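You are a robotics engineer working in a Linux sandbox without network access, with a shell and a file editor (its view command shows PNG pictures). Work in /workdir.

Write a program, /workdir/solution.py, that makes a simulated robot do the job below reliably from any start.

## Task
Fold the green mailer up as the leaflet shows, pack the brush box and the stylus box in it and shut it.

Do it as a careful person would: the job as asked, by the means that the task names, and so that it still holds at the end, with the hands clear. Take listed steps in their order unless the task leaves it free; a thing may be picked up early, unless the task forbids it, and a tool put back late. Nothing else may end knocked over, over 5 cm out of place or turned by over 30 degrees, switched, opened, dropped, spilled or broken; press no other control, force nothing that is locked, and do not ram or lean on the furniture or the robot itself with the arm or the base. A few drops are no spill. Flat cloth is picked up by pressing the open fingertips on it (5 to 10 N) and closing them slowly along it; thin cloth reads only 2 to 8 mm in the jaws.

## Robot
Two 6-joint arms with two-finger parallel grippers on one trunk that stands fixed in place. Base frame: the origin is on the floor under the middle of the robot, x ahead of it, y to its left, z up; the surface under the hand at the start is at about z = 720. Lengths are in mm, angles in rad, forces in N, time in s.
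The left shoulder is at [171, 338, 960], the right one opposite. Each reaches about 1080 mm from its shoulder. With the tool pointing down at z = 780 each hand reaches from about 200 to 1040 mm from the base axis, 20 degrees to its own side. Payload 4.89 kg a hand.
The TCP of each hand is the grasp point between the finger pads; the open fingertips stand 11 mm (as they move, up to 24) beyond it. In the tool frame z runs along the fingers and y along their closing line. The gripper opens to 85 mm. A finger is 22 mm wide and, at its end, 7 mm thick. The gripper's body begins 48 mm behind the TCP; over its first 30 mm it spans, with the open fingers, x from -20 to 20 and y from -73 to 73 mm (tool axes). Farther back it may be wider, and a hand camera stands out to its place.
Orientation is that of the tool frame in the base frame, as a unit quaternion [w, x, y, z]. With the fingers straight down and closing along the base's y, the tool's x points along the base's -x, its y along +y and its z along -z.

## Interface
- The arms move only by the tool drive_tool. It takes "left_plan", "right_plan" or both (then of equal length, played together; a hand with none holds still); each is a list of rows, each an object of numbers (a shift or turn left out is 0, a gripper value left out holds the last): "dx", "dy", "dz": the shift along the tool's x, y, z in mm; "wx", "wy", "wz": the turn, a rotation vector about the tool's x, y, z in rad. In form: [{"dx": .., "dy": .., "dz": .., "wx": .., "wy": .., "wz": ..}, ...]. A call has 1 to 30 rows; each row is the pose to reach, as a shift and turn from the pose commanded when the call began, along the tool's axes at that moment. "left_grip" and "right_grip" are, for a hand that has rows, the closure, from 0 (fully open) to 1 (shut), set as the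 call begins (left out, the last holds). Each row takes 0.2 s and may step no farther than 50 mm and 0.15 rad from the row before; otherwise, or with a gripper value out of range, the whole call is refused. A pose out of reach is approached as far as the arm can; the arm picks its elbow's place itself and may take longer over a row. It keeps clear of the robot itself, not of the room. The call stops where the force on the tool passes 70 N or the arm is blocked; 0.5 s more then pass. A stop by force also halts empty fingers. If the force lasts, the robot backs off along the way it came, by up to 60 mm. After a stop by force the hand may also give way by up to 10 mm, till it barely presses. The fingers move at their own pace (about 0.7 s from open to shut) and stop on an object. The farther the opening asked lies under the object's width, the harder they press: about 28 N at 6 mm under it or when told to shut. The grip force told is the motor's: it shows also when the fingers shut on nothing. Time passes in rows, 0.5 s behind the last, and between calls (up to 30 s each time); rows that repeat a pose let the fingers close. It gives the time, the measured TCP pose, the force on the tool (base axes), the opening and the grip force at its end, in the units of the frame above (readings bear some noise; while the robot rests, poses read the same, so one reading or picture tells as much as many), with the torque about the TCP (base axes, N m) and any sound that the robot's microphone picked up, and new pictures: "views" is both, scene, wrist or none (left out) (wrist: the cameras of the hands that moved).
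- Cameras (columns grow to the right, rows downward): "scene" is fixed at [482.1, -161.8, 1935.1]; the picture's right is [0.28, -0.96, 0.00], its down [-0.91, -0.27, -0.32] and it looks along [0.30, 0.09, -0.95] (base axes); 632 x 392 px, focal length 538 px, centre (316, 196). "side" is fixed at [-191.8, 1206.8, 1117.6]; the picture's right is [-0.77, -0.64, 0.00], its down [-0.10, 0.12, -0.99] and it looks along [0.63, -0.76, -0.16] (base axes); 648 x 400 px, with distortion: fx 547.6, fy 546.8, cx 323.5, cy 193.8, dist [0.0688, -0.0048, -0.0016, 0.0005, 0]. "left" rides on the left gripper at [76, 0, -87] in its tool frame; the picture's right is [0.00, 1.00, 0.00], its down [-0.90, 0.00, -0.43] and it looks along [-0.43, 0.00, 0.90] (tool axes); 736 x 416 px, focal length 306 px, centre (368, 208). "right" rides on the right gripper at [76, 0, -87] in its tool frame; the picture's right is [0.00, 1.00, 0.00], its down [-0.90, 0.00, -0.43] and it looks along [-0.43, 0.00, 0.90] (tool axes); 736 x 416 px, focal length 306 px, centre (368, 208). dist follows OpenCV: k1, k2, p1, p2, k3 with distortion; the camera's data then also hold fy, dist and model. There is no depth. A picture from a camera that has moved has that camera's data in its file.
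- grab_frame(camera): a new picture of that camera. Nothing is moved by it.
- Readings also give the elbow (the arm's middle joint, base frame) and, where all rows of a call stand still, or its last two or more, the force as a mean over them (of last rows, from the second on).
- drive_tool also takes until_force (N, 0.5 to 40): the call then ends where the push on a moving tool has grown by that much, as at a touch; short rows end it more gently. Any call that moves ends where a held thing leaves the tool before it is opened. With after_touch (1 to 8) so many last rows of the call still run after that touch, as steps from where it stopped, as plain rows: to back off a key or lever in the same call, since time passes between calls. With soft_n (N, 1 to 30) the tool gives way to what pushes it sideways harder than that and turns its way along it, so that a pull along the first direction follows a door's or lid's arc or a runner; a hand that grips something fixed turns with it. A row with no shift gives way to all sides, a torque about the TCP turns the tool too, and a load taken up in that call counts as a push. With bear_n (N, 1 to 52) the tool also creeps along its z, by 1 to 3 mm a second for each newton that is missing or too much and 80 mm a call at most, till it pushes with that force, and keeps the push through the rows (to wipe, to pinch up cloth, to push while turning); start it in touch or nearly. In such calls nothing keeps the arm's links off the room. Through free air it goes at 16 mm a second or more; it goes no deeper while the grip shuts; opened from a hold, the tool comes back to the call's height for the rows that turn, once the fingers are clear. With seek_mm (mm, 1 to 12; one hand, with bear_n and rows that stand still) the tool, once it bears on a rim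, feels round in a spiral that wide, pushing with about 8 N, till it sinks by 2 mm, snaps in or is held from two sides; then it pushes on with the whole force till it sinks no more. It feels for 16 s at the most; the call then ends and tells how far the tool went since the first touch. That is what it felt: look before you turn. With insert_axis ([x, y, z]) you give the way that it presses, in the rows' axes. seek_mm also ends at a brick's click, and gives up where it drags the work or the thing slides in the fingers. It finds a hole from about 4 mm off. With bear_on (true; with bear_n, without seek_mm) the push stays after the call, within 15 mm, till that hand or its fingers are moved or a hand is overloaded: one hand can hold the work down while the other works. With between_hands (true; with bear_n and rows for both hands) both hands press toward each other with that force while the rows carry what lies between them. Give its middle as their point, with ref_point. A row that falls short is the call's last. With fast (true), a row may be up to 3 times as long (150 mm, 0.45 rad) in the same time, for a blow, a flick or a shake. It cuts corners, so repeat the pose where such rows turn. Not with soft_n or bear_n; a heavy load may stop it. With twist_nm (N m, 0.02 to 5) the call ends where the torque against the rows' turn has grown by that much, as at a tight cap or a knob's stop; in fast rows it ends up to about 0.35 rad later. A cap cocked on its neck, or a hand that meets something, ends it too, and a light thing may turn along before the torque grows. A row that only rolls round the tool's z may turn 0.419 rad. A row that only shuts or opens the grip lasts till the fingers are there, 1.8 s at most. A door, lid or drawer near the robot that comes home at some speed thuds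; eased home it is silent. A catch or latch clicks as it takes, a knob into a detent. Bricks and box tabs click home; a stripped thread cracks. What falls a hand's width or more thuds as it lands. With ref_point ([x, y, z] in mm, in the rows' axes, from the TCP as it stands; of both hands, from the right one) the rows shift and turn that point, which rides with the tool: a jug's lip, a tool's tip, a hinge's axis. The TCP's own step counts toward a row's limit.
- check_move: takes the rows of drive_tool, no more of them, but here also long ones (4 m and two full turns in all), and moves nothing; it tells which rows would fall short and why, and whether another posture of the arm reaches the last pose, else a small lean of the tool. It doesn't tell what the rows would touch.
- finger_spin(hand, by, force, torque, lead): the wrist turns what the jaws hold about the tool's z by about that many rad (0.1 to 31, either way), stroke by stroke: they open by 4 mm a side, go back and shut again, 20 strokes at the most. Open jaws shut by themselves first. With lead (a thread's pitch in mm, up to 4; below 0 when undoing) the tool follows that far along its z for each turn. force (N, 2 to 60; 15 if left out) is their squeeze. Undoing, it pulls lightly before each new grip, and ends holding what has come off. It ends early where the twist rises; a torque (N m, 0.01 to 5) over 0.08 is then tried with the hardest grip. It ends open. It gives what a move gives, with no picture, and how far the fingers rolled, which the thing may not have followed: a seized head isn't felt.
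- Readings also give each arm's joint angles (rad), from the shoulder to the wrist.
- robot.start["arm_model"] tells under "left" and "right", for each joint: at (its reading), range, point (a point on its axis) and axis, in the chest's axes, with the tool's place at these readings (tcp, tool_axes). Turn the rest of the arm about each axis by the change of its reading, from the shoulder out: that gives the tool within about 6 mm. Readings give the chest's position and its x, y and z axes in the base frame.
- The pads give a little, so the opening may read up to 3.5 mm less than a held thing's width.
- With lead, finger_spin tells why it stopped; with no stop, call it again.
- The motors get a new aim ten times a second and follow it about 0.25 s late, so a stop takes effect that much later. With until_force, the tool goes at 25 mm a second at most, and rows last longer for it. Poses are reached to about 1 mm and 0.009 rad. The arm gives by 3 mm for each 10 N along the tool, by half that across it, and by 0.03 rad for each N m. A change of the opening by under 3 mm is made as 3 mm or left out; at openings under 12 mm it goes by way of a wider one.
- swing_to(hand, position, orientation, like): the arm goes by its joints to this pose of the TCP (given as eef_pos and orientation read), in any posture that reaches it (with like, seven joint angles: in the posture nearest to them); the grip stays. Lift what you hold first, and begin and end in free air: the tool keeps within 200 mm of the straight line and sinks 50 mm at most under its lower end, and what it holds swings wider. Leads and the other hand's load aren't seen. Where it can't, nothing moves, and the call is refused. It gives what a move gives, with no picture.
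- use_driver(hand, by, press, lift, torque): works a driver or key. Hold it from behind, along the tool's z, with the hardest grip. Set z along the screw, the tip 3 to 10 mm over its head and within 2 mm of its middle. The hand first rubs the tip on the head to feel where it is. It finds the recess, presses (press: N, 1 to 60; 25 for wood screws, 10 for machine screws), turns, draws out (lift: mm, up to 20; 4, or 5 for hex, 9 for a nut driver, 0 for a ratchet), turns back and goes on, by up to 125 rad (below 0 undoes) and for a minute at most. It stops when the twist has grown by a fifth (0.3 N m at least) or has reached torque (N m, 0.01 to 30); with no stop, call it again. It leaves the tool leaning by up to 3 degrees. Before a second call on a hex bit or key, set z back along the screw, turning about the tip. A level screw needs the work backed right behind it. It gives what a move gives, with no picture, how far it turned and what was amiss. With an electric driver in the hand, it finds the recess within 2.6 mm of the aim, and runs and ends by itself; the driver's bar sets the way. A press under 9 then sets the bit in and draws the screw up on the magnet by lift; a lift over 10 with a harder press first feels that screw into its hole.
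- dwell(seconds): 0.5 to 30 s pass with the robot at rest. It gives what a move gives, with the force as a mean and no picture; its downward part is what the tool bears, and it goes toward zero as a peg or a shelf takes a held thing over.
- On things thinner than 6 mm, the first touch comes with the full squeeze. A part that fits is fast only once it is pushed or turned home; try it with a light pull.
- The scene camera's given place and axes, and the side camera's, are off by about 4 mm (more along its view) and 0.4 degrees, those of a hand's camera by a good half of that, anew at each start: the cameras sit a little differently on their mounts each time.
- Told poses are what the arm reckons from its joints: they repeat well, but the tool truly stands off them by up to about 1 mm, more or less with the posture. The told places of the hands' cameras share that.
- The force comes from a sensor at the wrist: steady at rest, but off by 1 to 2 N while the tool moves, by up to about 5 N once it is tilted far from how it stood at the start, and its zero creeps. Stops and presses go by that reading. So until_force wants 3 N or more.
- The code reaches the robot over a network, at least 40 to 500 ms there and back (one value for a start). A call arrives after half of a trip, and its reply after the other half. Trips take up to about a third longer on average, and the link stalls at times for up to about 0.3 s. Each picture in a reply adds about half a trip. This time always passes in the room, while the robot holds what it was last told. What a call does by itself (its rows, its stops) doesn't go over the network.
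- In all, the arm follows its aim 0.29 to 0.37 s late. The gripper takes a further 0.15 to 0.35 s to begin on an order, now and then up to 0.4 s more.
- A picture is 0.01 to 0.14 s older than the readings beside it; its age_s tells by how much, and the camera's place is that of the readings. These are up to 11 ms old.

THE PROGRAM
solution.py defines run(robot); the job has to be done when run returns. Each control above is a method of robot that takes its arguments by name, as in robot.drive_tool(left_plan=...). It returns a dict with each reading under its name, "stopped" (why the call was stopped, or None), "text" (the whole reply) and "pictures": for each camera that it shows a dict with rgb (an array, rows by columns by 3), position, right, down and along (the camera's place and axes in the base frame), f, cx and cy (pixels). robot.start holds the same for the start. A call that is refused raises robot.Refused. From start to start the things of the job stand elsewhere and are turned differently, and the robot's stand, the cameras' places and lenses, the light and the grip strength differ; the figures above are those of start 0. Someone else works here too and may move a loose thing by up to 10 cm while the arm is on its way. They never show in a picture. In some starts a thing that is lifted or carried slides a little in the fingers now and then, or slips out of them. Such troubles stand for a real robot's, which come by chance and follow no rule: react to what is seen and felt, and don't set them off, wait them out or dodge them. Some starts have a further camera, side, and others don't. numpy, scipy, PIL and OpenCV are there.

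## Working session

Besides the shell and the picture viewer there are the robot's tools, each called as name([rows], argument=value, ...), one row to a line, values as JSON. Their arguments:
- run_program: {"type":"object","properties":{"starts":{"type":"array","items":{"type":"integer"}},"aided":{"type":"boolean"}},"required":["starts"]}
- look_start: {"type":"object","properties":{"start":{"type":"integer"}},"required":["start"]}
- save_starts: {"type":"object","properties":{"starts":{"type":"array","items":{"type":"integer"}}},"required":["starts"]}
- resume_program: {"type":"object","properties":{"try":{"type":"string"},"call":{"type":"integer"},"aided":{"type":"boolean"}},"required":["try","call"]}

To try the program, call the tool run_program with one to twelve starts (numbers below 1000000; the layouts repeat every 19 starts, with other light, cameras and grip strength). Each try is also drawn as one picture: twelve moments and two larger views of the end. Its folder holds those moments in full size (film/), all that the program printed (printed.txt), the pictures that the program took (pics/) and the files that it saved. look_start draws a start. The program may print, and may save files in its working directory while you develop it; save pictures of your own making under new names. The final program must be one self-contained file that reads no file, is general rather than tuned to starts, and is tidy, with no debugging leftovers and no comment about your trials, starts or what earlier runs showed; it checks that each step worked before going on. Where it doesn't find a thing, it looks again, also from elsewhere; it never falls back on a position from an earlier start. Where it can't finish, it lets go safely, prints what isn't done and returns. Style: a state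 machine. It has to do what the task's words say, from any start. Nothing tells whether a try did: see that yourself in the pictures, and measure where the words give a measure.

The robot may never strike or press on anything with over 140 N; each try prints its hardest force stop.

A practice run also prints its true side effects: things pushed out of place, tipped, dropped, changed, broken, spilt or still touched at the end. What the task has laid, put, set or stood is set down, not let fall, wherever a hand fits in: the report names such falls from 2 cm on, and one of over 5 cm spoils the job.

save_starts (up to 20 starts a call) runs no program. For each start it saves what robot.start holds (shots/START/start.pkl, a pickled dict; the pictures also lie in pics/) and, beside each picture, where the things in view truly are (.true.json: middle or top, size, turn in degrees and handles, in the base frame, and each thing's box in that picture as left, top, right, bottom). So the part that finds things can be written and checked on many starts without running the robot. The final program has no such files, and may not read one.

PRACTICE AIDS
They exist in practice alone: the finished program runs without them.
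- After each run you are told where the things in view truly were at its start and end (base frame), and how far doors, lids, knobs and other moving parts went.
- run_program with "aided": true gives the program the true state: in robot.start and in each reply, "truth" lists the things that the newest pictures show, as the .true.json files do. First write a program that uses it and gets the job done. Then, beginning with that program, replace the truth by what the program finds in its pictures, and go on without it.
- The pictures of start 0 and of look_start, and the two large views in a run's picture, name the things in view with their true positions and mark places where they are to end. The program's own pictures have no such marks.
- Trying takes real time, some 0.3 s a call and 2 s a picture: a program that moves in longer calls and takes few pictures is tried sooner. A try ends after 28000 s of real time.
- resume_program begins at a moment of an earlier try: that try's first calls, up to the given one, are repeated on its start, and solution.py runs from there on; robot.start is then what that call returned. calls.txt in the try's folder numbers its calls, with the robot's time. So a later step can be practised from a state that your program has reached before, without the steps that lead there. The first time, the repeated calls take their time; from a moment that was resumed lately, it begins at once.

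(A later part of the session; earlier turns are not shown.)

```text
truly, at the end (base frame, mm): green mailer middle [681.0, -16.0, 721.0], turned -58.0 degrees; brush box middle [706.0, -2.0, 732.0], turned 122.0 degrees; green mailer inside top [685.0, -14.0, 723.0], turned -58.0 degrees; stylus box middle [669.0, -22.0, 732.0], turned -58.0 degrees; green mailer right wall top middle [726.0, -89.0, 779.0], turned to 94.0 degrees (shut 90.0, open 0.0); green mailer left wall top middle [636.0, 56.0, 779.0], turned to 93.9 degrees (shut 90.0, open 0.0); green mailer right lid wing middle [723.0, -82.0, 758.0], turned to 88.8 degrees (shut 90.0, open 0.0); green mailer right front ear middle [701.0, -104.0, 749.0], turned to 89.4 degrees (shut 90.0, open 0.0); green mailer left lid wing middle [641.0, 49.0, 758.0], turned to 88.9 degrees (shut 90.0, open 0.0); green mailer left front ear middle [611.0, 40.0, 749.0], turned to 89.4 degrees (shut 90.0, open 0.0); green mailer right outer wall middle [728.0, -92.0, 751.0], turned to 89.5 degrees (shut 90.0, open 0.0); green mailer left outer wall middle [635.0, 59.0, 751.0], turned to 89.5 degrees (shut 90.0, open 0.0); green mailer right inner wall middle [724.0, -86.0, 751.0], turned to 85.3 degrees (shut 90.0, open 0.0); green mailer left inner wall middle [638.0, 53.0, 751.0], turned to 85.4 degrees (shut 90.0, open 0.0); green mailer lid middle [682.0, -16.0, 779.0], turned to 89.6 degrees (shut 90.0, open 0.0); green mailer right back ear middle [750.0, -74.0, 749.0], turned to 89.5 degrees (shut 90.0, open 0.0)
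truly, parts that move: green mailer right inner wall turns from 90 (shut) to 0 (open) degrees: -0 at the start, -0 to 109.2 on the way, 85.3 at the end; green mailer right wall top turns from 90 (shut) to 0 (open) degrees: -0 at the start, -0.4 to 98.4 on the way, 94 at the end; green mailer right outer wall turns from 90 (shut) to 0 (open) degrees: -0 at the start, -0 to 90.5 on the way, 89.5 at the end; green mailer right front ear turns from 90 (shut) to 0 (open) degrees: -0 at the start, -46.2 to 155.9 on the way, 89.4 at the end; green mailer right back ear turns from 90 (shut) to 0 (open) degrees: 0 at the start, -23.8 to 147.8 on the way, 89.5 at the end; green mailer right lid wing turns from 90 (shut) to 0 (open) degrees: 0 at the start, -0.6 to 92 on the way, 88.8 at the end; green mailer front wall turns from 90 (shut) to 0 (open) degrees: 0 at the start, 0 to 151.4 on the way, 89.2 at the end; sandwich press switch turns from -7 (shut) to 7 (open) degrees: -7 at the start, -7 to -7 on the way, -7 at the end
the mailer is folded, packed and shut

start 124: the program ran to its end; ended at 908 s after 292 calls; force stops 0; side effects: none; picture: runs/086_start124/film.png
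truly, at the start (base frame, mm): green mailer middle [861.0, 31.0, 721.0], turned 94.0 degrees; brush box middle [1008.0, -207.0, 729.0], turned -90.0 degrees; green mailer inside top [857.0, 31.0, 723.0], turned 94.0 degrees; stylus box middle [940.0, 312.0, 729.0], turned -119.0 degrees; green mailer left lid wing middle [708.0, -77.0, 721.0], turned to 0.0 degrees (shut 90.0, open 0.0); green mailer left back ear middle [789.0, -81.0, 721.0], turned to 0.0 degrees (shut 90.0, open 0.0); green mailer left inner wall middle [873.0, -150.0, 721.0], turned to -0.0 degrees (shut 90.0, open 0.0); green mailer left wall top middle [871.0, -119.0, 721.0], turned to -0.0 degrees (shut 90.0, open 0.0); green mailer left outer wall middle [869.0, -86.0, 721.0], turned to -0.0 degrees (shut 90.0, open 0.0); green mailer lid middle [702.0, 21.0, 721.0], turned to -0.0 degrees (shut 90.0, open 0.0); green mailer tuck flap middle [627.0, 16.0, 721.0], turned to -0.0 degrees (shut 90.0, open 0.0); green mailer back wall middle [781.0, 26.0, 721.0], turned to -0.0 degrees (shut 90.0, open 0.0); green mailer left front ear middle [947.0, -71.0, 721.0], turned to -0.0 degrees (shut 90.0, open 0.0); green mailer right lid wing middle [695.0, 119.0, 721.0], turned to 0.0 degrees (shut 90.0, open 0.0); green mailer right inner wall middle [849.0, 212.0, 721.0], turned to -0.0 degrees (shut 90.0, open 0.0); green mailer right back ear middle [775.0, 133.0, 721.0], turned to 0.0 degrees (shut 90.0, open 0.0)
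truly, at the end (base frame, mm): green mailer middle [680.0, -21.0, 721.0], turned -58.0 degrees; brush box middle [706.0, -9.0, 732.0], turned -58.0 degrees; green mailer inside top [684.0, -19.0, 723.0], turned -58.0 degrees; stylus box middle [670.0, -27.0, 732.0], turned -58.0 degrees; green mailer right wall top middle [726.0, -93.0, 779.0], turned to 94.8 degrees (shut 90.0, open 0.0); green mailer left wall top middle [635.0, 51.0, 779.0], turned to 94.4 degrees (shut 90.0, open 0.0); green mailer right lid wing middle [722.0, -87.0, 758.0], turned to 88.8 degrees (shut 90.0, open 0.0); green mailer left lid wing middle [640.0, 45.0, 758.0], turned to 88.8 degrees (shut 90.0, open 0.0); green mailer right front ear middle [701.0, -109.0, 749.0], turned to 89.4 degrees (shut 90.0, open 0.0); green mailer left front ear middle [610.0, 36.0, 749.0], turned to 89.4 degrees (shut 90.0, open 0.0); green mailer right outer wall middle [727.0, -96.0, 751.0], turned to 89.5 degrees (shut 90.0, open 0.0); green mailer left outer wall middle [634.0, 54.0, 751.0], turned to 89.5 degrees (shut 90.0, open 0.0); green mailer right inner wall middle [724.0, -90.0, 751.0], turned to 84.5 degrees (shut 90.0, open 0.0); green mailer left inner wall middle [637.0, 48.0, 751.0], turned to 84.9 degrees (shut 90.0, open 0.0); green mailer lid middle [681.0, -21.0, 779.0], turned to 89.7 degrees (shut 90.0, open 0.0); green mailer right back ear middle [750.0, -78.0, 749.0], turned to 89.5 degrees (shut 90.0, open 0.0)
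truly, parts that move: green mailer left lid wing turns from 90 (shut) to 0 (open) degrees: 0 at the start, -1 to 91.8 on the way, 88.8 at the end; green mailer left back ear turns from 90 (shut) to 0 (open) degrees: 0 at the start, -25.4 to 153.1 on the way, 89.5 at the end; green mailer left inner wall turns from 90 (shut) to 0 (open) degrees: -0 at the start, -0 to 108.5 on the way, 84.9 at the end; green mailer left wall top turns from 90 (shut) to 0 (open) degrees: -0 at the start, -0 to 97.8 on the way, 94.4 at the end; green mailer left outer wall turns from 90 (shut) to 0 (open) degrees: -0 at the start, -0 to 90.5 on the way, 89.5 at the end; green mailer lid turns from 90 (shut) to 0 (open) degrees: -0 at the start, -57.4 to 89.7 on the way, 89.7 at the end; green mailer tuck flap turns from 90 (shut) to 0 (open) degrees: -0 at the start, -0 to 119.2 on the way, 89.9 at the end; green mailer back wall turns from 90 (shut) to 0 (open) degrees: -0 at the start, -0 to 147 on the way, 91.1 at the end
the mailer is folded, packed and shut

start 125: the program ran to its end; ended at 796 s after 277 calls; force stops 0; side effects: none; picture: runs/086_start125/film.png
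truly, at the start (base frame, mm): green mailer middle [716.0, 53.0, 721.0], turned -75.0 degrees; brush box middle [855.0, -270.0, 729.0], turned 71.0 degrees; green mailer inside top [720.0, 54.0, 723.0], turned -75.0 degrees; stylus box middle [830.0, 330.0, 729.0], turned -107.0 degrees; green mailer left inner wall middle [670.0, 229.0, 721.0], turned to -0.0 degrees (shut 90.0, open 0.0); green mailer left wall top middle [678.0, 198.0, 721.0], turned to -0.0 degrees (shut 90.0, open 0.0); green mailer left outer wall middle [686.0, 167.0, 721.0], turned to -0.0 degrees (shut 90.0, open 0.0); green mailer left back ear middle [765.0, 177.0, 721.0], turned to 0.0 degrees (shut 90.0, open 0.0); sandwich press switch middle [720.0, -709.0, 928.0], turned to -7.0 degrees (shut -7.0, open 7.0); green mailer left front ear middle [612.0, 137.0, 721.0], turned to -0.0 degrees (shut 90.0, open 0.0); green mailer left lid wing middle [846.0, 189.0, 721.0], turned to 0.0 degrees (shut 90.0, open 0.0); blue shorts middle [926.0, 483.0, 752.0], its own corners (two of the hem, then the upper outer ends) [[913.0, 437.0, 721.0], [1039.0, 449.0, 721.0], [1044.0, 557.0, 726.0], [913.0, 583.0, 723.0]], the middle of its top edge [1003.0, 508.0, 721.0], 18% lying open; green mailer back wall middle [794.0, 74.0, 721.0], turned to -0.0 degrees (shut 90.0, open 0.0); green mailer front wall middle [638.0, 33.0, 721.0], turned to 0.0 degrees (shut 90.0, open 0.0); green mailer lid middle [870.0, 94.0, 721.0], turned to -0.0 degrees (shut 90.0, open 0.0); green mailer tuck flap middle [943.0, 113.0, 721.0], turned to -0.0 degrees (shut 90.0, open 0.0)
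truly, at the end (base frame, mm): green mailer middle [684.0, -20.0, 721.0], turned -58.0 degrees; brush box middle [709.0, -6.0, 732.0], turned 122.0 degrees; green mailer inside top [687.0, -18.0, 723.0], turned -58.0 degrees; stylus box middle [672.0, -25.0, 732.0], turned -58.0 degrees; green mailer right wall top middle [729.0, -93.0, 779.0], turned to 94.7 degrees (shut 90.0, open 0.0); green mailer left wall top middle [639.0, 52.0, 779.0], turned to 94.0 degrees (shut 90.0, open 0.0); green mailer right lid wing middle [725.0, -86.0, 758.0], turned to 88.9 degrees (shut 90.0, open 0.0); green mailer left lid wing middle [643.0, 46.0, 758.0], turned to 88.9 degrees (shut 90.0, open 0.0); green mailer right front ear middle [704.0, -108.0, 749.0], turned to 89.4 degrees (shut 90.0, open 0.0); green mailer left front ear middle [614.0, 37.0, 749.0], turned to 89.4 degrees (shut 90.0, open 0.0); green mailer right outer wall middle [730.0, -95.0, 751.0], turned to 89.5 degrees (shut 90.0, open 0.0); green mailer left outer wall middle [637.0, 55.0, 751.0], turned to 89.5 degrees (shut 90.0, open 0.0); green mailer right inner wall middle [727.0, -89.0, 751.0], turned to 84.6 degrees (shut 90.0, open 0.0); green mailer left inner wall middle [641.0, 49.0, 751.0], turned to 85.3 degrees (shut 90.0, open 0.0); green mailer lid middle [684.0, -20.0, 779.0], turned to 89.7 degrees (shut 90.0, open 0.0); green mailer right back ear middle [753.0, -78.0, 749.0], turned to 89.5 degrees (shut 90.0, open 0.0)
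truly, parts that move: green mailer left inner wall turns from 90 (shut) to 0 (open) degrees: -0 at the start, -0 to 109.6 on the way, 85.3 at the end; green mailer left wall top turns from 90 (shut) to 0 (open) degrees: -0 at the start, -0 to 94.4 on the way, 94 at the end; green mailer left outer wall turns from 90 (shut) to 0 (open) degrees: -0 at the start, -0 to 90.5 on the way, 89.5 at the end; green mailer left back ear turns from 90 (shut) to 0 (open) degrees: 0 at the start, -22.9 to 152.7 on the way, 89.5 at the end; sandwich press switch turns from -7 (shut) to 7 (open) degrees: -7 at the start, -7 to -7 on the way, -7 at the end; green mailer left front ear turns from 90 (shut) to 0 (open) degrees: -0 at the start, -45.2 to 157 on the way, 89.4 at the end; green mailer left lid wing turns from 90 (shut) to 0 (open) degrees: 0 at the start, -0.8 to 92.2 on the way, 88.9 at the end; green mailer back wall turns from 90 (shut) to 0 (open) degrees: -0 at the start, -0 to 146.1 on the way, 91.3 at the end
the mailer is folded, packed and shut

start 131: the program ran to its end; ended at 816 s after 269 calls; force stops 0; side effects: none; picture: runs/086_start131/film.png
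truly, at the start (base frame, mm): green mailer middle [726.0, 7.0, 721.0], turned -101.0 degrees; brush box middle [861.0, -274.0, 729.0], turned -119.0 degrees; green mailer inside top [730.0, 6.0, 723.0], turned -101.0 degrees; stylus box middle [783.0, 275.0, 729.0], turned -60.0 degrees; green mailer right inner wall middle [693.0, -171.0, 721.0], turned to -0.0 degrees (shut 90.0, open 0.0); green mailer right wall top middle [699.0, -140.0, 721.0], turned to -0.0 degrees (shut 90.0, open 0.0); green mailer right outer wall middle [705.0, -108.0, 721.0], turned to -0.0 degrees (shut 90.0, open 0.0); green mailer right back ear middle [784.0, -113.0, 721.0], turned to 0.0 degrees (shut 90.0, open 0.0); green mailer right front ear middle [629.0, -84.0, 721.0], turned to -0.0 degrees (shut 90.0, open 0.0); green mailer right lid wing middle [865.0, -118.0, 721.0], turned to 0.0 degrees (shut 90.0, open 0.0); green mailer left front ear middle [668.0, 127.0, 721.0], turned to -0.0 degrees (shut 90.0, open 0.0); green mailer left inner wall middle [759.0, 185.0, 721.0], turned to -0.0 degrees (shut 90.0, open 0.0); green mailer left wall top middle [754.0, 154.0, 721.0], turned to -0.0 degrees (shut 90.0, open 0.0); green mailer left outer wall middle [748.0, 123.0, 721.0], turned to -0.0 degrees (shut 90.0, open 0.0); green mailer back wall middle [805.0, -8.0, 721.0], turned to -0.0 degrees (shut 90.0, open 0.0); green mailer front wall middle [647.0, 22.0, 721.0], turned to 0.0 degrees (shut 90.0, open 0.0)
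truly, at the end (base frame, mm): green mailer middle [680.0, -19.0, 721.0], turned -58.0 degrees; brush box middle [707.0, -5.0, 732.0], turned -58.0 degrees; green mailer inside top [684.0, -17.0, 723.0], turned -58.0 degrees; stylus box middle [668.0, -26.0, 732.0], turned -58.0 degrees; green mailer right wall top middle [725.0, -92.0, 779.0], turned to 94.4 degrees (shut 90.0, open 0.0); green mailer left wall top middle [635.0, 53.0, 779.0], turned to 94.0 degrees (shut 90.0, open 0.0); green mailer right lid wing middle [722.0, -85.0, 758.0], turned to 88.9 degrees (shut 90.0, open 0.0); green mailer left lid wing middle [639.0, 46.0, 758.0], turned to 88.9 degrees (shut 90.0, open 0.0); green mailer right front ear middle [700.0, -107.0, 749.0], turned to 89.4 degrees (shut 90.0, open 0.0); green mailer left front ear middle [610.0, 37.0, 749.0], turned to 89.4 degrees (shut 90.0, open 0.0); green mailer right outer wall middle [727.0, -95.0, 751.0], turned to 89.5 degrees (shut 90.0, open 0.0); green mailer left outer wall middle [633.0, 56.0, 751.0], turned to 89.5 degrees (shut 90.0, open 0.0); green mailer right inner wall middle [723.0, -88.0, 751.0], turned to 84.9 degrees (shut 90.0, open 0.0); green mailer left inner wall middle [637.0, 50.0, 751.0], turned to 85.3 degrees (shut 90.0, open 0.0); green mailer lid middle [680.0, -19.0, 779.0], turned to 89.8 degrees (shut 90.0, open 0.0); green mailer right back ear middle [749.0, -77.0, 749.0], turned to 89.5 degrees (shut 90.0, open 0.0)
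truly, parts that move: green mailer right inner wall turns from 90 (shut) to 0 (open) degrees: -0 at the start, -0 to 108.2 on the way, 84.9 at the end; green mailer right wall top turns from 90 (shut) to 0 (open) degrees: -0 at the start, -0.4 to 98.3 on the way, 94.4 at the end; green mailer right outer wall turns from 90 (shut) to 0 (open) degrees: -0 at the start, -0 to 90.5 on the way, 89.5 at the end; green mailer right back ear turns from 90 (shut) to 0 (open) degrees: 0 at the start, -22.7 to 151.9 on the way, 89.5 at the end; green mailer right front ear turns from 90 (shut) to 0 (open) degrees: -0 at the start, -43 to 156 on the way, 89.4 at the end; green mailer right lid wing turns from 90 (shut) to 0 (open) degrees: 0 at the start, 0 to 91.7 on the way, 88.9 at the end; green mailer left front ear turns from 90 (shut) to 0 (open) degrees: -0 at the start, -43 to 156.7 on the way, 89.4 at the end; green mailer left inner wall turns from 90 (shut) to 0 (open) degrees: -0 at the start, -0 to 109.1 on the way, 85.3 at the end
the mailer is folded, packed and shut

start 132: the program ran to its end; ended at 870 s after 292 calls; force stops 0; side effects: none; picture: runs/086_start132/film.png
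truly, at the start (base frame, mm): green mailer middle [835.0, -142.0, 721.0], turned 79.0 degrees; brush box middle [913.0, -414.0, 729.0], turned -40.0 degrees; green mailer inside top [831.0, -141.0, 723.0], turned 79.0 degrees; stylus box middle [867.0, 187.0, 729.0], turned -86.0 degrees; green mailer right lid wing middle [698.0, -14.0, 721.0], turned to 0.0 degrees (shut 90.0, open 0.0); green mailer tuck flap middle [605.0, -96.0, 721.0], turned to -0.0 degrees (shut 90.0, open 0.0); green mailer right back ear middle [779.0, -21.0, 721.0], turned to 0.0 degrees (shut 90.0, open 0.0); green mailer lid middle [678.0, -111.0, 721.0], turned to -0.0 degrees (shut 90.0, open 0.0); green mailer right inner wall middle [871.0, 36.0, 721.0], turned to -0.0 degrees (shut 90.0, open 0.0); green mailer right wall top middle [864.0, 5.0, 721.0], turned to -0.0 degrees (shut 90.0, open 0.0); green mailer back wall middle [756.0, -126.0, 721.0], turned to -0.0 degrees (shut 90.0, open 0.0); green mailer right outer wall middle [858.0, -27.0, 721.0], turned to -0.0 degrees (shut 90.0, open 0.0)
truly, at the end (base frame, mm): green mailer middle [681.0, -17.0, 721.0], turned -58.0 degrees; brush box middle [707.0, -4.0, 732.0], turned 122.0 degrees; green mailer inside top [684.0, -15.0, 723.0], turned -58.0 degrees; stylus box middle [665.0, -26.0, 732.0], turned -58.0 degrees; green mailer right wall top middle [726.0, -90.0, 779.0], turned to 94.1 degrees (shut 90.0, open 0.0); green mailer left wall top middle [636.0, 55.0, 779.0], turned to 93.7 degrees (shut 90.0, open 0.0); green mailer right lid wing middle [722.0, -83.0, 758.0], turned to 88.9 degrees (shut 90.0, open 0.0); green mailer left lid wing middle [641.0, 49.0, 758.0], turned to 88.9 degrees (shut 90.0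, open 0.0); green mailer right front ear middle [701.0, -105.0, 749.0], turned to 89.4 degrees (shut 90.0, open 0.0); green mailer left front ear middle [611.0, 39.0, 749.0], turned to 89.4 degrees (shut 90.0, open 0.0); green mailer right outer wall middle [728.0, -93.0, 751.0], turned to 89.5 degrees (shut 90.0, open 0.0); green mailer left outer wall middle [634.0, 58.0, 751.0], turned to 89.5 degrees (shut 90.0, open 0.0); green mailer right inner wall middle [724.0, -87.0, 751.0], turned to 85.2 degrees (shut 90.0, open 0.0); green mailer left inner wall middle [638.0, 52.0, 751.0], turned to 85.6 degrees (shut 90.0, open 0.0); green mailer lid middle [681.0, -17.0, 779.0], turned to 89.8 degrees (shut 90.0, open 0.0); green mailer right back ear middle [750.0, -75.0, 749.0], turned to 89.5 degrees (shut 90.0, open 0.0)
truly, parts that move: green mailer right lid wing turns from 90 (shut) to 0 (open) degrees: 0 at the start, 0 to 92 on the way, 88.9 at the end; green mailer tuck flap turns from 90 (shut) to 0 (open) degrees: -0 at the start, -0 to 119.4 on the way, 89.8 at the end; green mailer right back ear turns from 90 (shut) to 0 (open) degrees: 0 at the start, -22.9 to 148.7 on the way, 89.5 at the end; green mailer lid turns from 90 (shut) to 0 (open) degrees: -0 at the start, -57.9 to 89.8 on the way, 89.8 at the end; green mailer right inner wall turns from 90 (shut) to 0 (open) degrees: -0 at the start, -0 to 108.8 on the way, 85.2 at the end; green mailer right wall top turns from 90 (shut) to 0 (open) degrees: -0 at the start, -0.4 to 98.4 on the way, 94.1 at the end; green mailer back wall turns from 90 (shut) to 0 (open) degrees: -0 at the start, -0 to 146.1 on the way, 91.2 at the end; green mailer right outer wall turns from 90 (shut) to 0 (open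) degrees: -0 at the start, -0 to 90.5 on the way, 89.5 at the end
the mailer is folded, packed and shut

start 133: the program ran to its end; ended at 910 s after 289 calls; force stops 0; side effects: none; picture: runs/086_start133/film.png
truly, at the start (base frame, mm): green mailer middle [826.0, 44.0, 721.0], turned 113.0 degrees; brush box middle [906.0, -216.0, 729.0], turned -166.0 degrees; green mailer inside top [822.0, 42.0, 723.0], turned 113.0 degrees; stylus box middle [938.0, 320.0, 729.0], turned -123.0 degrees; green mailer right inner wall middle [754.0, 210.0, 721.0], turned to -0.0 degrees (shut 90.0, open 0.0); green mailer right lid wing middle [640.0, 71.0, 721.0], turned to 0.0 degrees (shut 90.0, open 0.0); green mailer right back ear middle [711.0, 111.0, 721.0], turned to 0.0 degrees (shut 90.0, open 0.0); green mailer right wall top middle [766.0, 181.0, 721.0], turned to -0.0 degrees (shut 90.0, open 0.0); green mailer right outer wall middle [779.0, 152.0, 721.0], turned to -0.0 degrees (shut 90.0, open 0.0); sandwich press switch middle [770.0, -659.0, 928.0], turned to -7.0 degrees (shut -7.0, open 7.0); green mailer lid middle [679.0, -19.0, 721.0], turned to -0.0 degrees (shut 90.0, open 0.0); green mailer right front ear middle [856.0, 174.0, 721.0], turned to -0.0 degrees (shut 90.0, open 0.0); green mailer back wall middle [752.0, 12.0, 721.0], turned to -0.0 degrees (shut 90.0, open 0.0); green mailer tuck flap middle [610.0, -49.0, 721.0], turned to -0.0 degrees (shut 90.0, open 0.0)
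truly, at the end (base frame, mm): green mailer middle [663.0, -30.0, 721.0], turned -59.0 degrees; brush box middle [687.0, -17.0, 732.0], turned -59.0 degrees; green mailer inside top [666.0, -28.0, 723.0], turned -59.0 degrees; stylus box middle [646.0, -40.0, 732.0], turned -57.0 degrees; green mailer right wall top middle [707.0, -103.0, 779.0], turned to 93.1 degrees (shut 90.0, open 0.0); green mailer left wall top middle [619.0, 43.0, 779.0], turned to 93.7 degrees (shut 90.0, open 0.0); green mailer right lid wing middle [704.0, -96.0, 757.0], turned to 88.9 degrees (shut 90.0, open 0.0); green mailer right front ear middle [682.0, -118.0, 749.0], turned to 89.5 degrees (shut 90.0, open 0.0); green mailer right outer wall middle [709.0, -106.0, 751.0], turned to 89.5 degrees (shut 90.0, open 0.0); green mailer left lid wing middle [623.0, 36.0, 757.0], turned to 88.9 degrees (shut 90.0, open 0.0); green mailer left front ear middle [593.0, 27.0, 749.0], turned to 89.5 degrees (shut 90.0, open 0.0); green mailer right inner wall middle [705.0, -100.0, 751.0], turned to 86.2 degrees (shut 90.0, open 0.0); green mailer left outer wall middle [617.0, 46.0, 751.0], turned to 89.5 degrees (shut 90.0, open 0.0); green mailer lid middle [663.0, -30.0, 778.0], turned to 90.2 degrees (shut 90.0, open 0.0); green mailer left inner wall middle [620.0, 39.0, 751.0], turned to 85.6 degrees (shut 90.0, open 0.0); green mailer right back ear middle [731.0, -88.0, 749.0], turned to 89.5 degrees (shut 90.0, open 0.0)
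truly, parts that move: green mailer right inner wall turns from 90 (shut) to 0 (open) degrees: -0 at the start, -0 to 109.1 on the way, 86.2 at the end; green mailer right lid wing turns from 90 (shut) to 0 (open) degrees: 0 at the start, 0 to 92.9 on the way, 88.9 at the end; green mailer right back ear turns from 90 (shut) to 0 (open) degrees: 0 at the start, -23.1 to 150.9 on the way, 89.5 at the end; green mailer right wall top turns from 90 (shut) to 0 (open) degrees: -0 at the start, -0.3 to 98.7 on the way, 93.1 at the end; green mailer right outer wall turns from 90 (shut) to 0 (open) degrees: -0 at the start, -0 to 90.5 on the way, 89.5 at the end; sandwich press switch turns from -7 (shut) to 7 (open) degrees: -7 at the start, -7 to -7 on the way, -7 at the end; green mailer lid turns from 90 (shut) to 0 (open) degrees: -0 at the start, -58.6 to 90.2 on the way, 90.2 at the end; green mailer right front ear turns from 90 (shut) to 0 (open) degrees: -0 at the start, -47.3 to 156.9 on the way, 89.5 at the end
the mailer is folded, packed and shut

start 135: the program ran to its end; ended at 941 s after 293 calls; force stops 0; side effects: none; picture: runs/086_start135/film.png
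truly, at the start (base frame, mm): green mailer middle [815.0, -143.0, 721.0], turned 139.0 degrees; brush box middle [864.0, -417.0, 729.0], turned 142.0 degrees; green mailer inside top [812.0, -146.0, 723.0], turned 139.0 degrees; stylus box middle [833.0, 150.0, 729.0], turned -57.0 degrees; green mailer tuck flap middle [661.0, -320.0, 721.0], turned to -0.0 degrees (shut 90.0, open 0.0); green mailer right inner wall middle [678.0, -24.0, 721.0], turned to -0.0 degrees (shut 90.0, open 0.0); green mailer right wall top middle [702.0, -45.0, 721.0], turned to -0.0 degrees (shut 90.0, open 0.0); green mailer lid middle [710.0, -263.0, 721.0], turned to -0.0 degrees (shut 90.0, open 0.0); green mailer right outer wall middle [726.0, -66.0, 721.0], turned to -0.0 degrees (shut 90.0, open 0.0); green mailer left lid wing middle [784.0, -328.0, 721.0], turned to 0.0 degrees (shut 90.0, open 0.0); green mailer right lid wing middle [636.0, -199.0, 721.0], turned to 0.0 degrees (shut 90.0, open 0.0); green mailer right front ear middle [786.0, -13.0, 721.0], turned to -0.0 degrees (shut 90.0, open 0.0); green mailer right back ear middle [682.0, -132.0, 721.0], turned to 0.0 degrees (shut 90.0, open 0.0); green mailer back wall middle [762.0, -204.0, 721.0], turned to -0.0 degrees (shut 90.0, open 0.0)
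truly, at the end (base frame, mm): green mailer middle [682.0, -19.0, 721.0], turned -58.0 degrees; brush box middle [709.0, -6.0, 732.0], turned -58.0 degrees; green mailer inside top [685.0, -17.0, 723.0], turned -58.0 degrees; stylus box middle [669.0, -24.0, 732.0], turned -58.0 degrees; green mailer right wall top middle [726.0, -91.0, 779.0], turned to 94.6 degrees (shut 90.0, open 0.0); green mailer left wall top middle [637.0, 54.0, 779.0], turned to 93.5 degrees (shut 90.0, open 0.0); green mailer right lid wing middle [723.0, -85.0, 758.0], turned to 88.9 degrees (shut 90.0, open 0.0); green mailer right front ear middle [701.0, -107.0, 749.0], turned to 89.4 degrees (shut 90.0, open 0.0); green mailer left lid wing middle [641.0, 47.0, 758.0], turned to 88.9 degrees (shut 90.0, open 0.0); green mailer left front ear middle [612.0, 38.0, 749.0], turned to 89.4 degrees (shut 90.0, open 0.0); green mailer right outer wall middle [728.0, -94.0, 751.0], turned to 89.5 degrees (shut 90.0, open 0.0); green mailer left outer wall middle [635.0, 56.0, 751.0], turned to 89.5 degrees (shut 90.0, open 0.0); green mailer right inner wall middle [724.0, -88.0, 751.0], turned to 84.6 degrees (shut 90.0, open 0.0); green mailer left inner wall middle [639.0, 50.0, 751.0], turned to 85.8 degrees (shut 90.0, open 0.0); green mailer lid middle [682.0, -19.0, 779.0], turned to 89.7 degrees (shut 90.0, open 0.0); green mailer right back ear middle [750.0, -76.0, 749.0], turned to 89.5 degrees (shut 90.0, open 0.0)
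truly, parts that move: green mailer tuck flap turns from 90 (shut) to 0 (open) degrees: -0 at the start, -0 to 120.1 on the way, 89.9 at the end; green mailer right inner wall turns from 90 (shut) to 0 (open) degrees: -0 at the start, -0 to 108.5 on the way, 84.6 at the end; green mailer right wall top turns from 90 (shut) to 0 (open) degrees: -0 at the start, -0.4 to 98.5 on the way, 94.6 at the end; green mailer lid turns from 90 (shut) to 0 (open) degrees: -0 at the start, -57.4 to 89.7 on the way, 89.7 at the end; green mailer right outer wall turns from 90 (shut) to 0 (open) degrees: -0 at the start, -0 to 90.5 on the way, 89.5 at the end; green mailer left lid wing turns from 90 (shut) to 0 (open) degrees: 0 at the start, -1.1 to 93 on the way, 88.9 at the end; green mailer right lid wing turns from 90 (shut) to 0 (open) degrees: 0 at the start, 0 to 91.2 on the way, 88.9 at the end; green mailer right front ear turns from 90 (shut) to 0 (open) degrees: -0 at the start, -45.3 to 155.9 on the way, 89.4 at the end
the mailer is folded, packed and shut
```

```bash
cd /workdir; ls runs/086_start108 runs/086_start108/pics | tr '\n' ' '; echo; sed -n 215,290p runs/086_start108/calls.txt | cut -c1-220; cat dev/pack.py; cat dev/mont.py
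```

```text
runs/086_start108: calls.txt film film.png pics printed.txt solution.py  runs/086_start108/pics: 000_left.json 000_left.png 000_right.json 000_right.png 000_scene.json 000_scene.png 000_side.json 000_side.png 001_left.json 001_left.png 001_right.json 001_right.png 003_left.json 003_left.png 003_right.json 003_right.png 012_left.json 012_left.png 012_right.json 012_right.png 016_left.json 016_left.png 016_right.json 016_right.png 017_left.json 017_left.png 017_right.json 017_right.png 024_left.json 024_left.png 024_right.json 024_right.png 026_left.json 026_left.png 026_right.json 026_right.png 027_left.json 027_left.png 027_right.json 027_right.png 029_left.json 029_left.png 029_right.json 029_right.png 030_left.json 030_left.png 030_right.json 030_right.png 050_left.json 050_left.png 059_left.json 059_left.png 061_right.json 061_right.png 062_left.json 062_left.png 078_right.json 078_right.png 085_right.json 085_right.png 086_left.json 086_left.png 088_right.json 088_right.png 099_left.json 099_left.png 100_right.json 100_right.png 101_left.json 101_left.png 101_right.json 101_right.png 107_right.json 107_right.png 114_right.json 114_right.png 120_right.json 120_right.png 122_left.json 122_left.png 123_right.json 123_right.png 133_left.json 133_left.png 139_left.json 139_left.png 144_left.json 144_left.png 147_right.json 147_right.png 148_left.json 148_left.png 158_right.json 158_right.png 159_left.json 159_left.png 160_right.json 160_right.png 166_left.json 166_left.png 177_left.json 177_left.png 195_left.json 195_left.png 201_left.json 201_left.png 203_right.json 203_right.png 204_left.json 204_left.png 219_right.json 219_right.png 237_right.json 237_right.png 242_right.json 242_right.png 248_right.json 248_right.png 250_left.json 250_left.png 251_right.json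 251_right.png 252_scene.json 252_scene.png 253_right.json 253_right.png 254_left.json 254_left.png 254_right.json 254_right.png 254_scene.json 254_scene.png 255_right.json 255_right.png 256_right.json 256_right.png 261_left.json 261_left.png 269_left.json 269_left.png 269_right.json 269_right.png 272_right.json 272_right.png 273_right.json 273_right.png 274_left.json 274_left.png 275_scene.json 275_scene.png 276_left.json 276_left.png 276_right.json 276_right.png 276_scene.json 276_scene.png 277_right.json 277_right.png 278_right.json 278_right.png 288_left.json 288_left.png 288_right.json 288_right.png 290_right.json 290_right.png 291_right.json 291_right.png 292_left.json 292_left.png 293_scene.json 293_scene.png 294_left.json 294_left.png 294_right.json 294_right.png 294_scene.json 294_scene.png 295_right.json 295_right.png 296_right.json 296_right.png 301_left.json 301_left.png 309_right.json 309_right.png 310_right.json 310_right.png 312_left.json 312_left.png 313_right.json 313_right.png 318_right.json 318_right.png 319_right.json 319_right.png 320_left.json 320_left.png 321_scene.json 321_scene.png 322_left.json 322_left.png 323_left.json 323_left.png 328_right.json 328_right.png 335_left.json 335_left.png 336_left.json 336_left.png 337_right.json 337_right.png 349_left.json 349_left.png 349_right.json 349_right.png 359_right.json 359_right.png 365_right.json 365_right.png 366_left.json 366_left.png 368_right.json 368_right.png 369_left.json 369_left.png 370_left.json 370_left.png 
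215 661.6 s drive_tool
216 663.6 s drive_tool
217 666.4 s drive_tool
218 668.1 s drive_tool
219 673.1 s drive_tool
220 675.2 s dwell
221 677.0 s drive_tool
222 678.8 s drive_tool
223 680.2 s drive_tool
224 681.6 s drive_tool
225 683.8 s drive_tool
226 686.0 s drive_tool
227 688.2 s drive_tool
228 690.5 s drive_tool
229 690.7 s grab_frame
230 691.0 s grab_frame
231 696.2 s drive_tool
232 700.7 s drive_tool
233 702.4 s drive_tool
234 703.5 s drive_tool
235 705.5 s drive_tool
236 708.0 s drive_tool
237 709.7 s drive_tool
238 711.8 s dwell
239 713.6 s drive_tool
240 715.5 s drive_tool
241 717.0 s drive_tool
242 718.4 s drive_tool
243 724.6 s drive_tool
244 726.8 s drive_tool
245 729.0 s drive_tool
246 731.4 s drive_tool
247 731.6 s grab_frame
248 731.9 s grab_frame
249 737.0 s drive_tool
250 741.5 s drive_tool
251 743.2 s drive_tool
252 744.4 s drive_tool
253 746.4 s drive_tool
254 749.0 s drive_tool
255 751.0 s drive_tool
256 753.8 s drive_tool
257 755.5 s drive_tool
258 762.3 s drive_tool
259 765.1 s drive_tool
260 767.1 s drive_tool
261 768.9 s drive_tool
262 771.3 s drive_tool
263 773.5 s drive_tool
264 775.1 s drive_tool
265 777.5 s drive_tool
266 777.7 s grab_frame
267 780.0 s drive_tool
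268 782.1 s drive_tool
269 783.5 s drive_tool
270 787.0 s drive_tool
271 789.2 s drive_tool
272 790.8 s drive_tool
273 793.2 s drive_tool
274 793.5 s grab_frame
275 793.8 s grab_frame
276 798.7 s drive_tool
277 800.4 s drive_tool
278 801.5 s drive_tool
279 803.5 s drive_tool
280 806.3 s drive_tool
281 808.3 s drive_tool
282 809.7 s drive_tool
283 812.4 s drive_tool
284 817.1 s drive_tool
285 819.1 s drive_tool
286 820.9 s drive_tool
287 823.3 s drive_tool
288 825.5 s drive_tool
289 829.1 s drive_tool
290 831.5 s drive_tool


# ---------------------------------------------------------------- packing

PARKING = {BRUSH: ((670, -400), (650, -480), (770, -450)), STYLUS: ((635, 330), (635, 410), (720, 360))}
GRIP_DEPTH, CARTON_GRIP = 13.0, 8.0
SEAT_Y = {BRUSH: 12.0, STYLUS: -12.0}


def item_pose(item, y, lean, height):
    """The tool pose that has an item in the mailer, its lowest edge at that height over the floor."""
    axes = stance(0 if item.across else -90, lean, -90)
    middle = (0, y, CARD + height + (item.size[2] * abs(axes[2, 2]) + item.size[1] * abs(axes[1, 2])) / 2)
    return tip_at(middle + axes[:, 2] * (GRIP_DEPTH - item.size[2] / 2), axes, item.size[item.across])


class Job(Folding):
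    """All the steps."""

    def grasp_pose(self, item):
        """The fingers on two sides of an item, with the camera toward the robot."""
        hand, (x, y, yaw), width = item.hand, self.items[item], item.size[item.across]
        shoulder = bearing(self.arms[hand].points[0] - (x, y, 0))
        camera = wrap(2 * (yaw + 90 * (1 - item.across) - shoulder)) / 2 + shoulder
        height = self.level.get(hand, TABLE) + item.size[2] - GRIP_DEPTH

        def build(lean, toward):
            axes = stance(camera, lean, toward)
            return standing(x, y, height - min(sag(axes, width), 3.0), axes, width)
        return self.within_reach(hand, build, camera if abs(wrap(camera - shoulder)) < 55 else None)

    def holds_item(self, item):
        """Whether the fingers, asked to close beyond an item's width, are still kept apart by it."""
        return self.gap(item.hand) > item.size[item.across] - (6 if self.squeeze(item.hand) > 2.5 else 1.5)

    def find_again(self, item):
        self.items.pop(item, None)
        for attempt in range(4):
            self.find_items(attempt, [item])
            if item in self.items:
                return
        raise Trouble("the %s is nowhere to be seen" % item.name)

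    def approach(self, item):
        """Brings the open fingers close over an item, looking at it on the way; tells whether it has stayed where it was."""
        hand = item.hand
        for distance in (105, 38):
            near = self.grasp_pose(item) @ shift(z=-distance)
            way = [near]
            if np.linalg.norm((near - self.aim[hand])[:2, 3]) > 120:
                way = [self.lifted(hand, 245), self.nearer(hand, near @ shift(z=-145)), near]
            self.travel(**{hand: way, hand + "_grip": closure(item.size[item.across] + 20)}, rest=2, views="wrist")
            place = self.spot(self.views(hand)[0], item)
            if place is None:
                self.move(**{hand: [self.lifted(hand, 100), self.lifted(hand, 245)]})
                self.find_again(item)
                return False
            off, self.items[item] = place - self.items[item], place
            if np.linalg.norm(off[:2]) > 0.3 * distance or abs(wrap(2 * off[2])) > 25:
                return False
        return True

    def take(self, item):
        """Picks an item up from the table; gives the pose in which it was gripped."""
        hand = item.hand
        if item not in self.items:
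            self.find_again(item)
        if not any(self.approach(item) for _ in range(4)):
            raise Trouble("the %s does not stay in sight" % item.name)
        t = self.grasp_pose(item)
        self.move(**{hand: t @ shift(z=-30)})
        if self.move(**{hand: t}, step=5, until_force=7):
            raise Trouble("a finger met something beside the " + item.name)
        for under in (4, 7.5, 11):
            self.move(**{hand: t, hand + "_grip": closure(item.size[item.across] - under)}, rest=5)
            if self.squeeze(hand) > CARTON_GRIP:
                break
        self.carried = item
        self.carry(item, [t @ shift(z=-15), t @ shift(z=-40)], step=12)
        return t

    def carry(self, item, way, step=30.0):
        """Moves an item through free air, and makes sure that it is still in the fingers."""
        way = [self.aim[item.hand], *way]
        stopped = self.move(**{item.hand: [t for a, b in zip(way, way[1:]) for t in passage(item.hand, a, b)]}, step=step, rest=1)
        if stopped:
            self.dwell(1.5)
        if not self.holds_item(item):
            self.carried = None
            self.items.pop(item, None)
            raise Trouble("the %s is not in the fingers" % item.name)
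        if stopped:
            raise Trouble(stopped)

    def set_down(self, item, t, margin=8.0):
        """Lowers an item to a pose, or till it touches, and opens the fingers."""
        hand = item.hand
        self.move(**{hand: t}, step=5, until_force=7, rest=1)
        self.move(**{hand: self.aim[hand], hand + "_grip": closure(item.size[item.across] + margin)}, rest=5)
        self.carried = None
        self.items.pop(item, None)

    def park(self, item):
        """Moves an item to a free place near the robot."""
        spots = [s for s in PARKING[item] if "calibrated" in self.facts or not self.in_the_way(item, np.array([*s, self.items[item][2]]))]
        t = self.take(item)
        place = np.array([*(spots or PARKING[item])[0], self.items[item][2]])
        t = shift(*(place - self.items[item])[:2]) @ t
        self.carry(item, [raised(t, 35)])
        self.set_down(item, raised(t, -1), 16.0)
        self.move(**{item.hand: t @ shift(z=-105)}, rest=2, views="wrist")
        if (seen := self.spot(self.views(item.hand)[0], item)) is None:
            raise Trouble("the %s does not lie where it was put" % item.name)
        self.items[item] = seen

    def obstacles(self):
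        return [item for item, place in self.items.items() if self.in_the_way(item, place)]

    def clear_the_way(self, attempt):
        self.park(self.obstacles()[0])

    def peek(self, item):
        """Looks into the mailer, and notes whether an item is in it; gives its place there if it lies flat and free."""
        hand = item.hand
        self.go(**{hand: peek_pose(hand)}, rest=2, views="wrist")
        view = self.views(hand)[0]
        if 0.3 < share_inside(corrected(view, self.box), item, self.floor()) < 2.2:
            self.facts.add(item)
        place = self.spot(view, item, CARD)
        return None if place is None or item not in self.facts else self.in_frame(place)

    def in_frame(self, place):
        return (*apply(np.linalg.inv(self.floor()), (*place[:2], 0))[:2], place[2] - self.box["yaw"])

    def drag(self, hand, x, y, height, way, lean=0.0):
        """Slides an item that the fingers cannot get round, by pressing on its top."""
        outward = 90 - 90 * SIDES[hand]
        top = standing(x, y, height, stance(outward, lean, outward))
        self.enter(**{hand: [raised(top, 45)], hand + "_grip": 1}, rest=1)
        if self.work(**{hand: raised(top, -4)}, step=3, until_force=4):
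            t = pressed(self.local(hand), 6)
            self.work(**{hand: [t, shift(*way) @ t]}, step=8, rest=1)
        self.leave(**{hand: []})
        self.look()

    def check_inside(self, item):
        """Looks whether an item is in the mailer, and keeps it off the walls along which the wings and the tuck come down."""
        for _ in range(3):
            x, y, _ = self.peek(item) or (0.0, SEAT_Y[item], 0.0)
            self.leave(**{item.hand: []})
            self.look()
            end, short = abs(x) + item.size[0] / 2, SEAT_Y[item] - y
            if end < 68 and short < 10:
                return
            hand = "right" if x > 0 else "left"
            way = (SIDES[hand] * min(0.0, 56 - end), max(0.0, short))
            self.hold_front(OTHER[hand])
            self.drag(hand, SIDES[hand] * min(end - 12, 46), np.clip(y, -28, 20), CARD + item.size[2], way, 10.0)
            self.release()
            self.stand_back(OTHER[item.hand])

    def free_of_mailer(self, item):
        """Finds an item on the table, and draws it away if it lies too near the mailer to be gripped."""
        self.find_again(item)
        x, y, _ = self.in_frame(self.items[item])
        away = np.array([x, y]) - np.clip((x, y), (-SIDE_X, -WALL_Y), (SIDE_X, WALL_Y))
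        if 10 < (distance := np.linalg.norm(away)) < 85:
            self.drag(item.hand, x, y, item.size[2], (110 - distance) * unit(away))
            self.find_again(item)

    def pack(self, item, attempt):
        self.release()
        hand, s = item.hand, SIDES[item.hand]
        if attempt:
            self.stand_back(OTHER[hand])
            self.check_inside(item)
            if item in self.facts:
                return
        self.free_of_mailer(item)
        if self.grasp_pose(item)[2, 2] > -0.99:
            self.park(item)
        self.take(item)
        self.go(**{OTHER[hand]: look_pose(OTHER[hand])}, rest=2, views="wrist")
        self.box = self.measure(self.views(OTHER[hand]), self.box, {}, 10.0)[0]
        self.stand_back(OTHER[hand])
        t = item_pose(item, SEAT_Y[item], 10, 6) if item is BRUSH else item_pose(item, min(self.room, 13) - 25, 0, 1)
        over = t @ shift(z=-78)
        round_lid = shift(225 * s, np.clip(tip_of(self.local(hand))[1], 0, 160)) @ over
        self.carry(item, self.floor(hand) @ np.array([shift(z=-40) @ round_lid, shift(170 * s, 0, -15) @ over, shift(150 * s) @ over, over]))
        self.carry(item, [self.floor(hand) @ t @ shift(z=-20)], step=12)
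        self.set_down(item, self.floor(hand) @ t, 6.0)
        self.work(**{hand: [t @ shift(z=-25), t @ shift(z=-110)]}, step=20)
        self.check_inside(item)

    def make_room(self, attempt):
        """Pushes the brush box to the back wall, so that the stylus box and the tuck fit in front of it."""
        self.stand_back("left")
        x, y, _ = self.peek(BRUSH) or (0.0, SEAT_Y[BRUSH], 0.0)
        start = standing(x, max(y - 38, -31.0), CARD + 5, stance(0, np.interp(y, (7, 13), (-13, -5)), -90))
        self.go(right=raised(start, 120), right_grip=1)
        self.work(right=raised(start, 37))
        self.work(right=[start, standing(x, 2 + 2 * attempt, CARD + 5, stance(0, 6, -90))], step=5, until_force=10, rest=1)
        end = self.local("right")
        self.work(right=[shift(y=-4) @ end, shift(0, -8, 110) @ end], step=20)
        place = self.peek(BRUSH)
        self.room = place[1] - 18 - 52 * abs(math.sin(math.radians(place[2]))) if place else tip_of(end)[1] + 9
        self.leave(right=[])
        self.look()

    def recover(self):
        """Lets go of everything, draws both hands clear and finds the mailer again."""
        self.sync(*HANDS)
        if self.carried:
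            hand = self.carried.hand
            x, y, z = tip_of(t := self.local(hand))
            if self.settled and math.hypot(x, y) < 190:
                self.work(**{hand: [shift(aside, 0, max(0.0, 90 - z)) @ t for aside in (0, 225 * SIDES[hand] - x)]}, step=15)
            self.set_down(self.carried, raised(self.aim[hand], TABLE - tip_of(self.aim[hand])[2]))
        self.held = None
        pinching = {h + "_grip": closure(self.gap(h) + 25) for h in HANDS if self.gap(h) > 0.6 and self.squeeze(h) > 2.5}
        self.move(**self.aim, **pinching, rest=4)
        self.move(**{h: self.nearer(h, t @ shift(z=-np.clip(TABLE + 245 - tip_of(t)[2], 0, 70))) for h, t in self.aim.items()}, step=15)
        self.move(**{h: self.lifted(h, 245) for h in HANDS})
        self.move(**self.aim, left_grip=closure(SPREAD), right_grip=closure(SPREAD))
        if "found" in self.facts:
            self.leave(left=[], right=[])
            upright = {n for n in PANELS if ("front" in n or "back" in n) and self.angle(n) > 70}
            self.look({n: (-40, 120) for n in PANELS if n in self.box and n not in self.settled | upright}, slack=10.0)
import sys,cv2,numpy as np,glob,os
# usage: mont.py run cols scale name1 name2 ...   (name may have :x0,y0,x1,y1 crop)
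run=sorted(glob.glob('/workdir/runs/%03d_start%s'%(int(sys.argv[1].split('_')[0]),(sys.argv[1].split('_')+['*'])[1])))[0];cols=int(sys.argv[2]);sc=float(sys.argv[3])
ims=[]
for n in sys.argv[4:]:
    n,_,c=n.partition(':')
    fs=sorted(glob.glob(f'{run}/pics/{n}.png')+glob.glob(f'{run}/{n}.png'))
    for f in fs:
        im=cv2.imread(f)
        if f.endswith(('left.png','right.png')): im=cv2.rotate(im,cv2.ROTATE_180)
        if c: x0,y0,x1,y1=map(int,c.split(','));im=im[y0:y1,x0:x1]
        im=cv2.resize(im,None,fx=sc,fy=sc,interpolation=cv2.INTER_CUBIC if sc>1 else cv2.INTER_AREA)
        im=(255*(im/255.)**0.8).astype('u1')
        cv2.putText(im,os.path.basename(f)[:-4],(3,14),0,.5,(0,255,255),1);ims.append(im)
H=max(i.shape[0] for i in ims);W=max(i.shape[1] for i in ims)
ims=[cv2.copyMakeBorder(i,0,H-i.shape[0],0,W-i.shape[1],0) for i in ims]
while len(ims)%cols:ims.append(ims[0]*0)
cv2.imwrite('/workdir/tmp/a.png',np.vstack([np.hstack(ims[i:i+cols]) for i in range(0,len(ims),cols)]))
```

View /workdir/runs/086_start108/film.png

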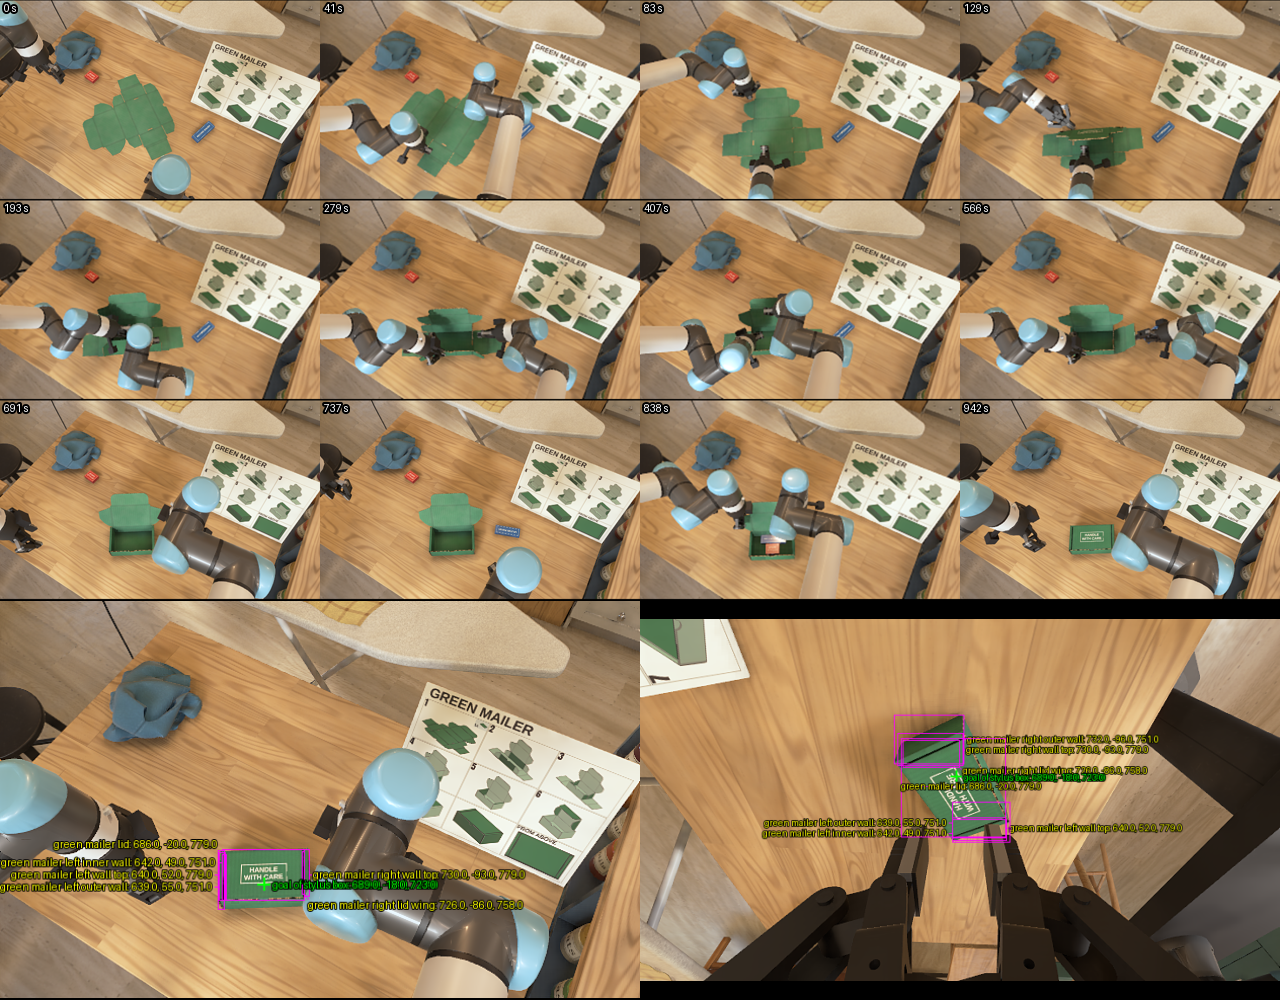

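```bash
cd /workdir/dev; md5sum ../solution.py ../tmp/final_v5.py ../runs/086_start108/solution.py
python3 mont.py 86_108 3 0.6 254_scene 256_right 261_left 269_right 276_scene 278_right 288_right 294_scene 296_right && cp ../tmp/a.png ../tmp/b.png
python3 - <<'E'
import cv2,glob,numpy as np,os
ims=[]
for d in sorted(glob.glob('/workdir/runs/086_start*')):
    f=sorted(glob.glob(d+'/pics/*_left.png'))[-1]
    im=cv2.rotate(cv2.imread(f),cv2.ROTATE_180)[120:416,200:560]
    im=(255*(im/255.)**0.7).astype('u1')
    cv2.putText(im,d[-3:],(3,16),0,.6,(0,255,255),2); ims.append(im)
    print(d[-3:], open(d+'/printed.txt').read().strip().replace('\n',' | '))
cv2.imwrite('/workdir/tmp/c.png',np.vstack([np.hstack(ims[i:i+4]) for i in range(0,12,4)]))
E
```

```text
e08a6d1ca201f920ab5d38d681820c90  ../solution.py
e08a6d1ca201f920ab5d38d681820c90  ../tmp/final_v5.py
e08a6d1ca201f920ab5d38d681820c90  ../runs/086_start108/solution.py
106 the mailer is folded, packed and shut
107 the mailer is folded, packed and shut
108 pack the brush box: the brush box is not in the fingers | pack the brush box: the brush box is not in the fingers | the mailer is folded, packed and shut
109 the mailer is folded, packed and shut
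110 the mailer is folded, packed and shut
111 the mailer is folded, packed and shut
124 the mailer is folded, packed and shut
125 the mailer is folded, packed and shut
131 the mailer is folded, packed and shut
132 the mailer is folded, packed and shut
133 the mailer is folded, packed and shut
135 the mailer is folded, packed and shut
```

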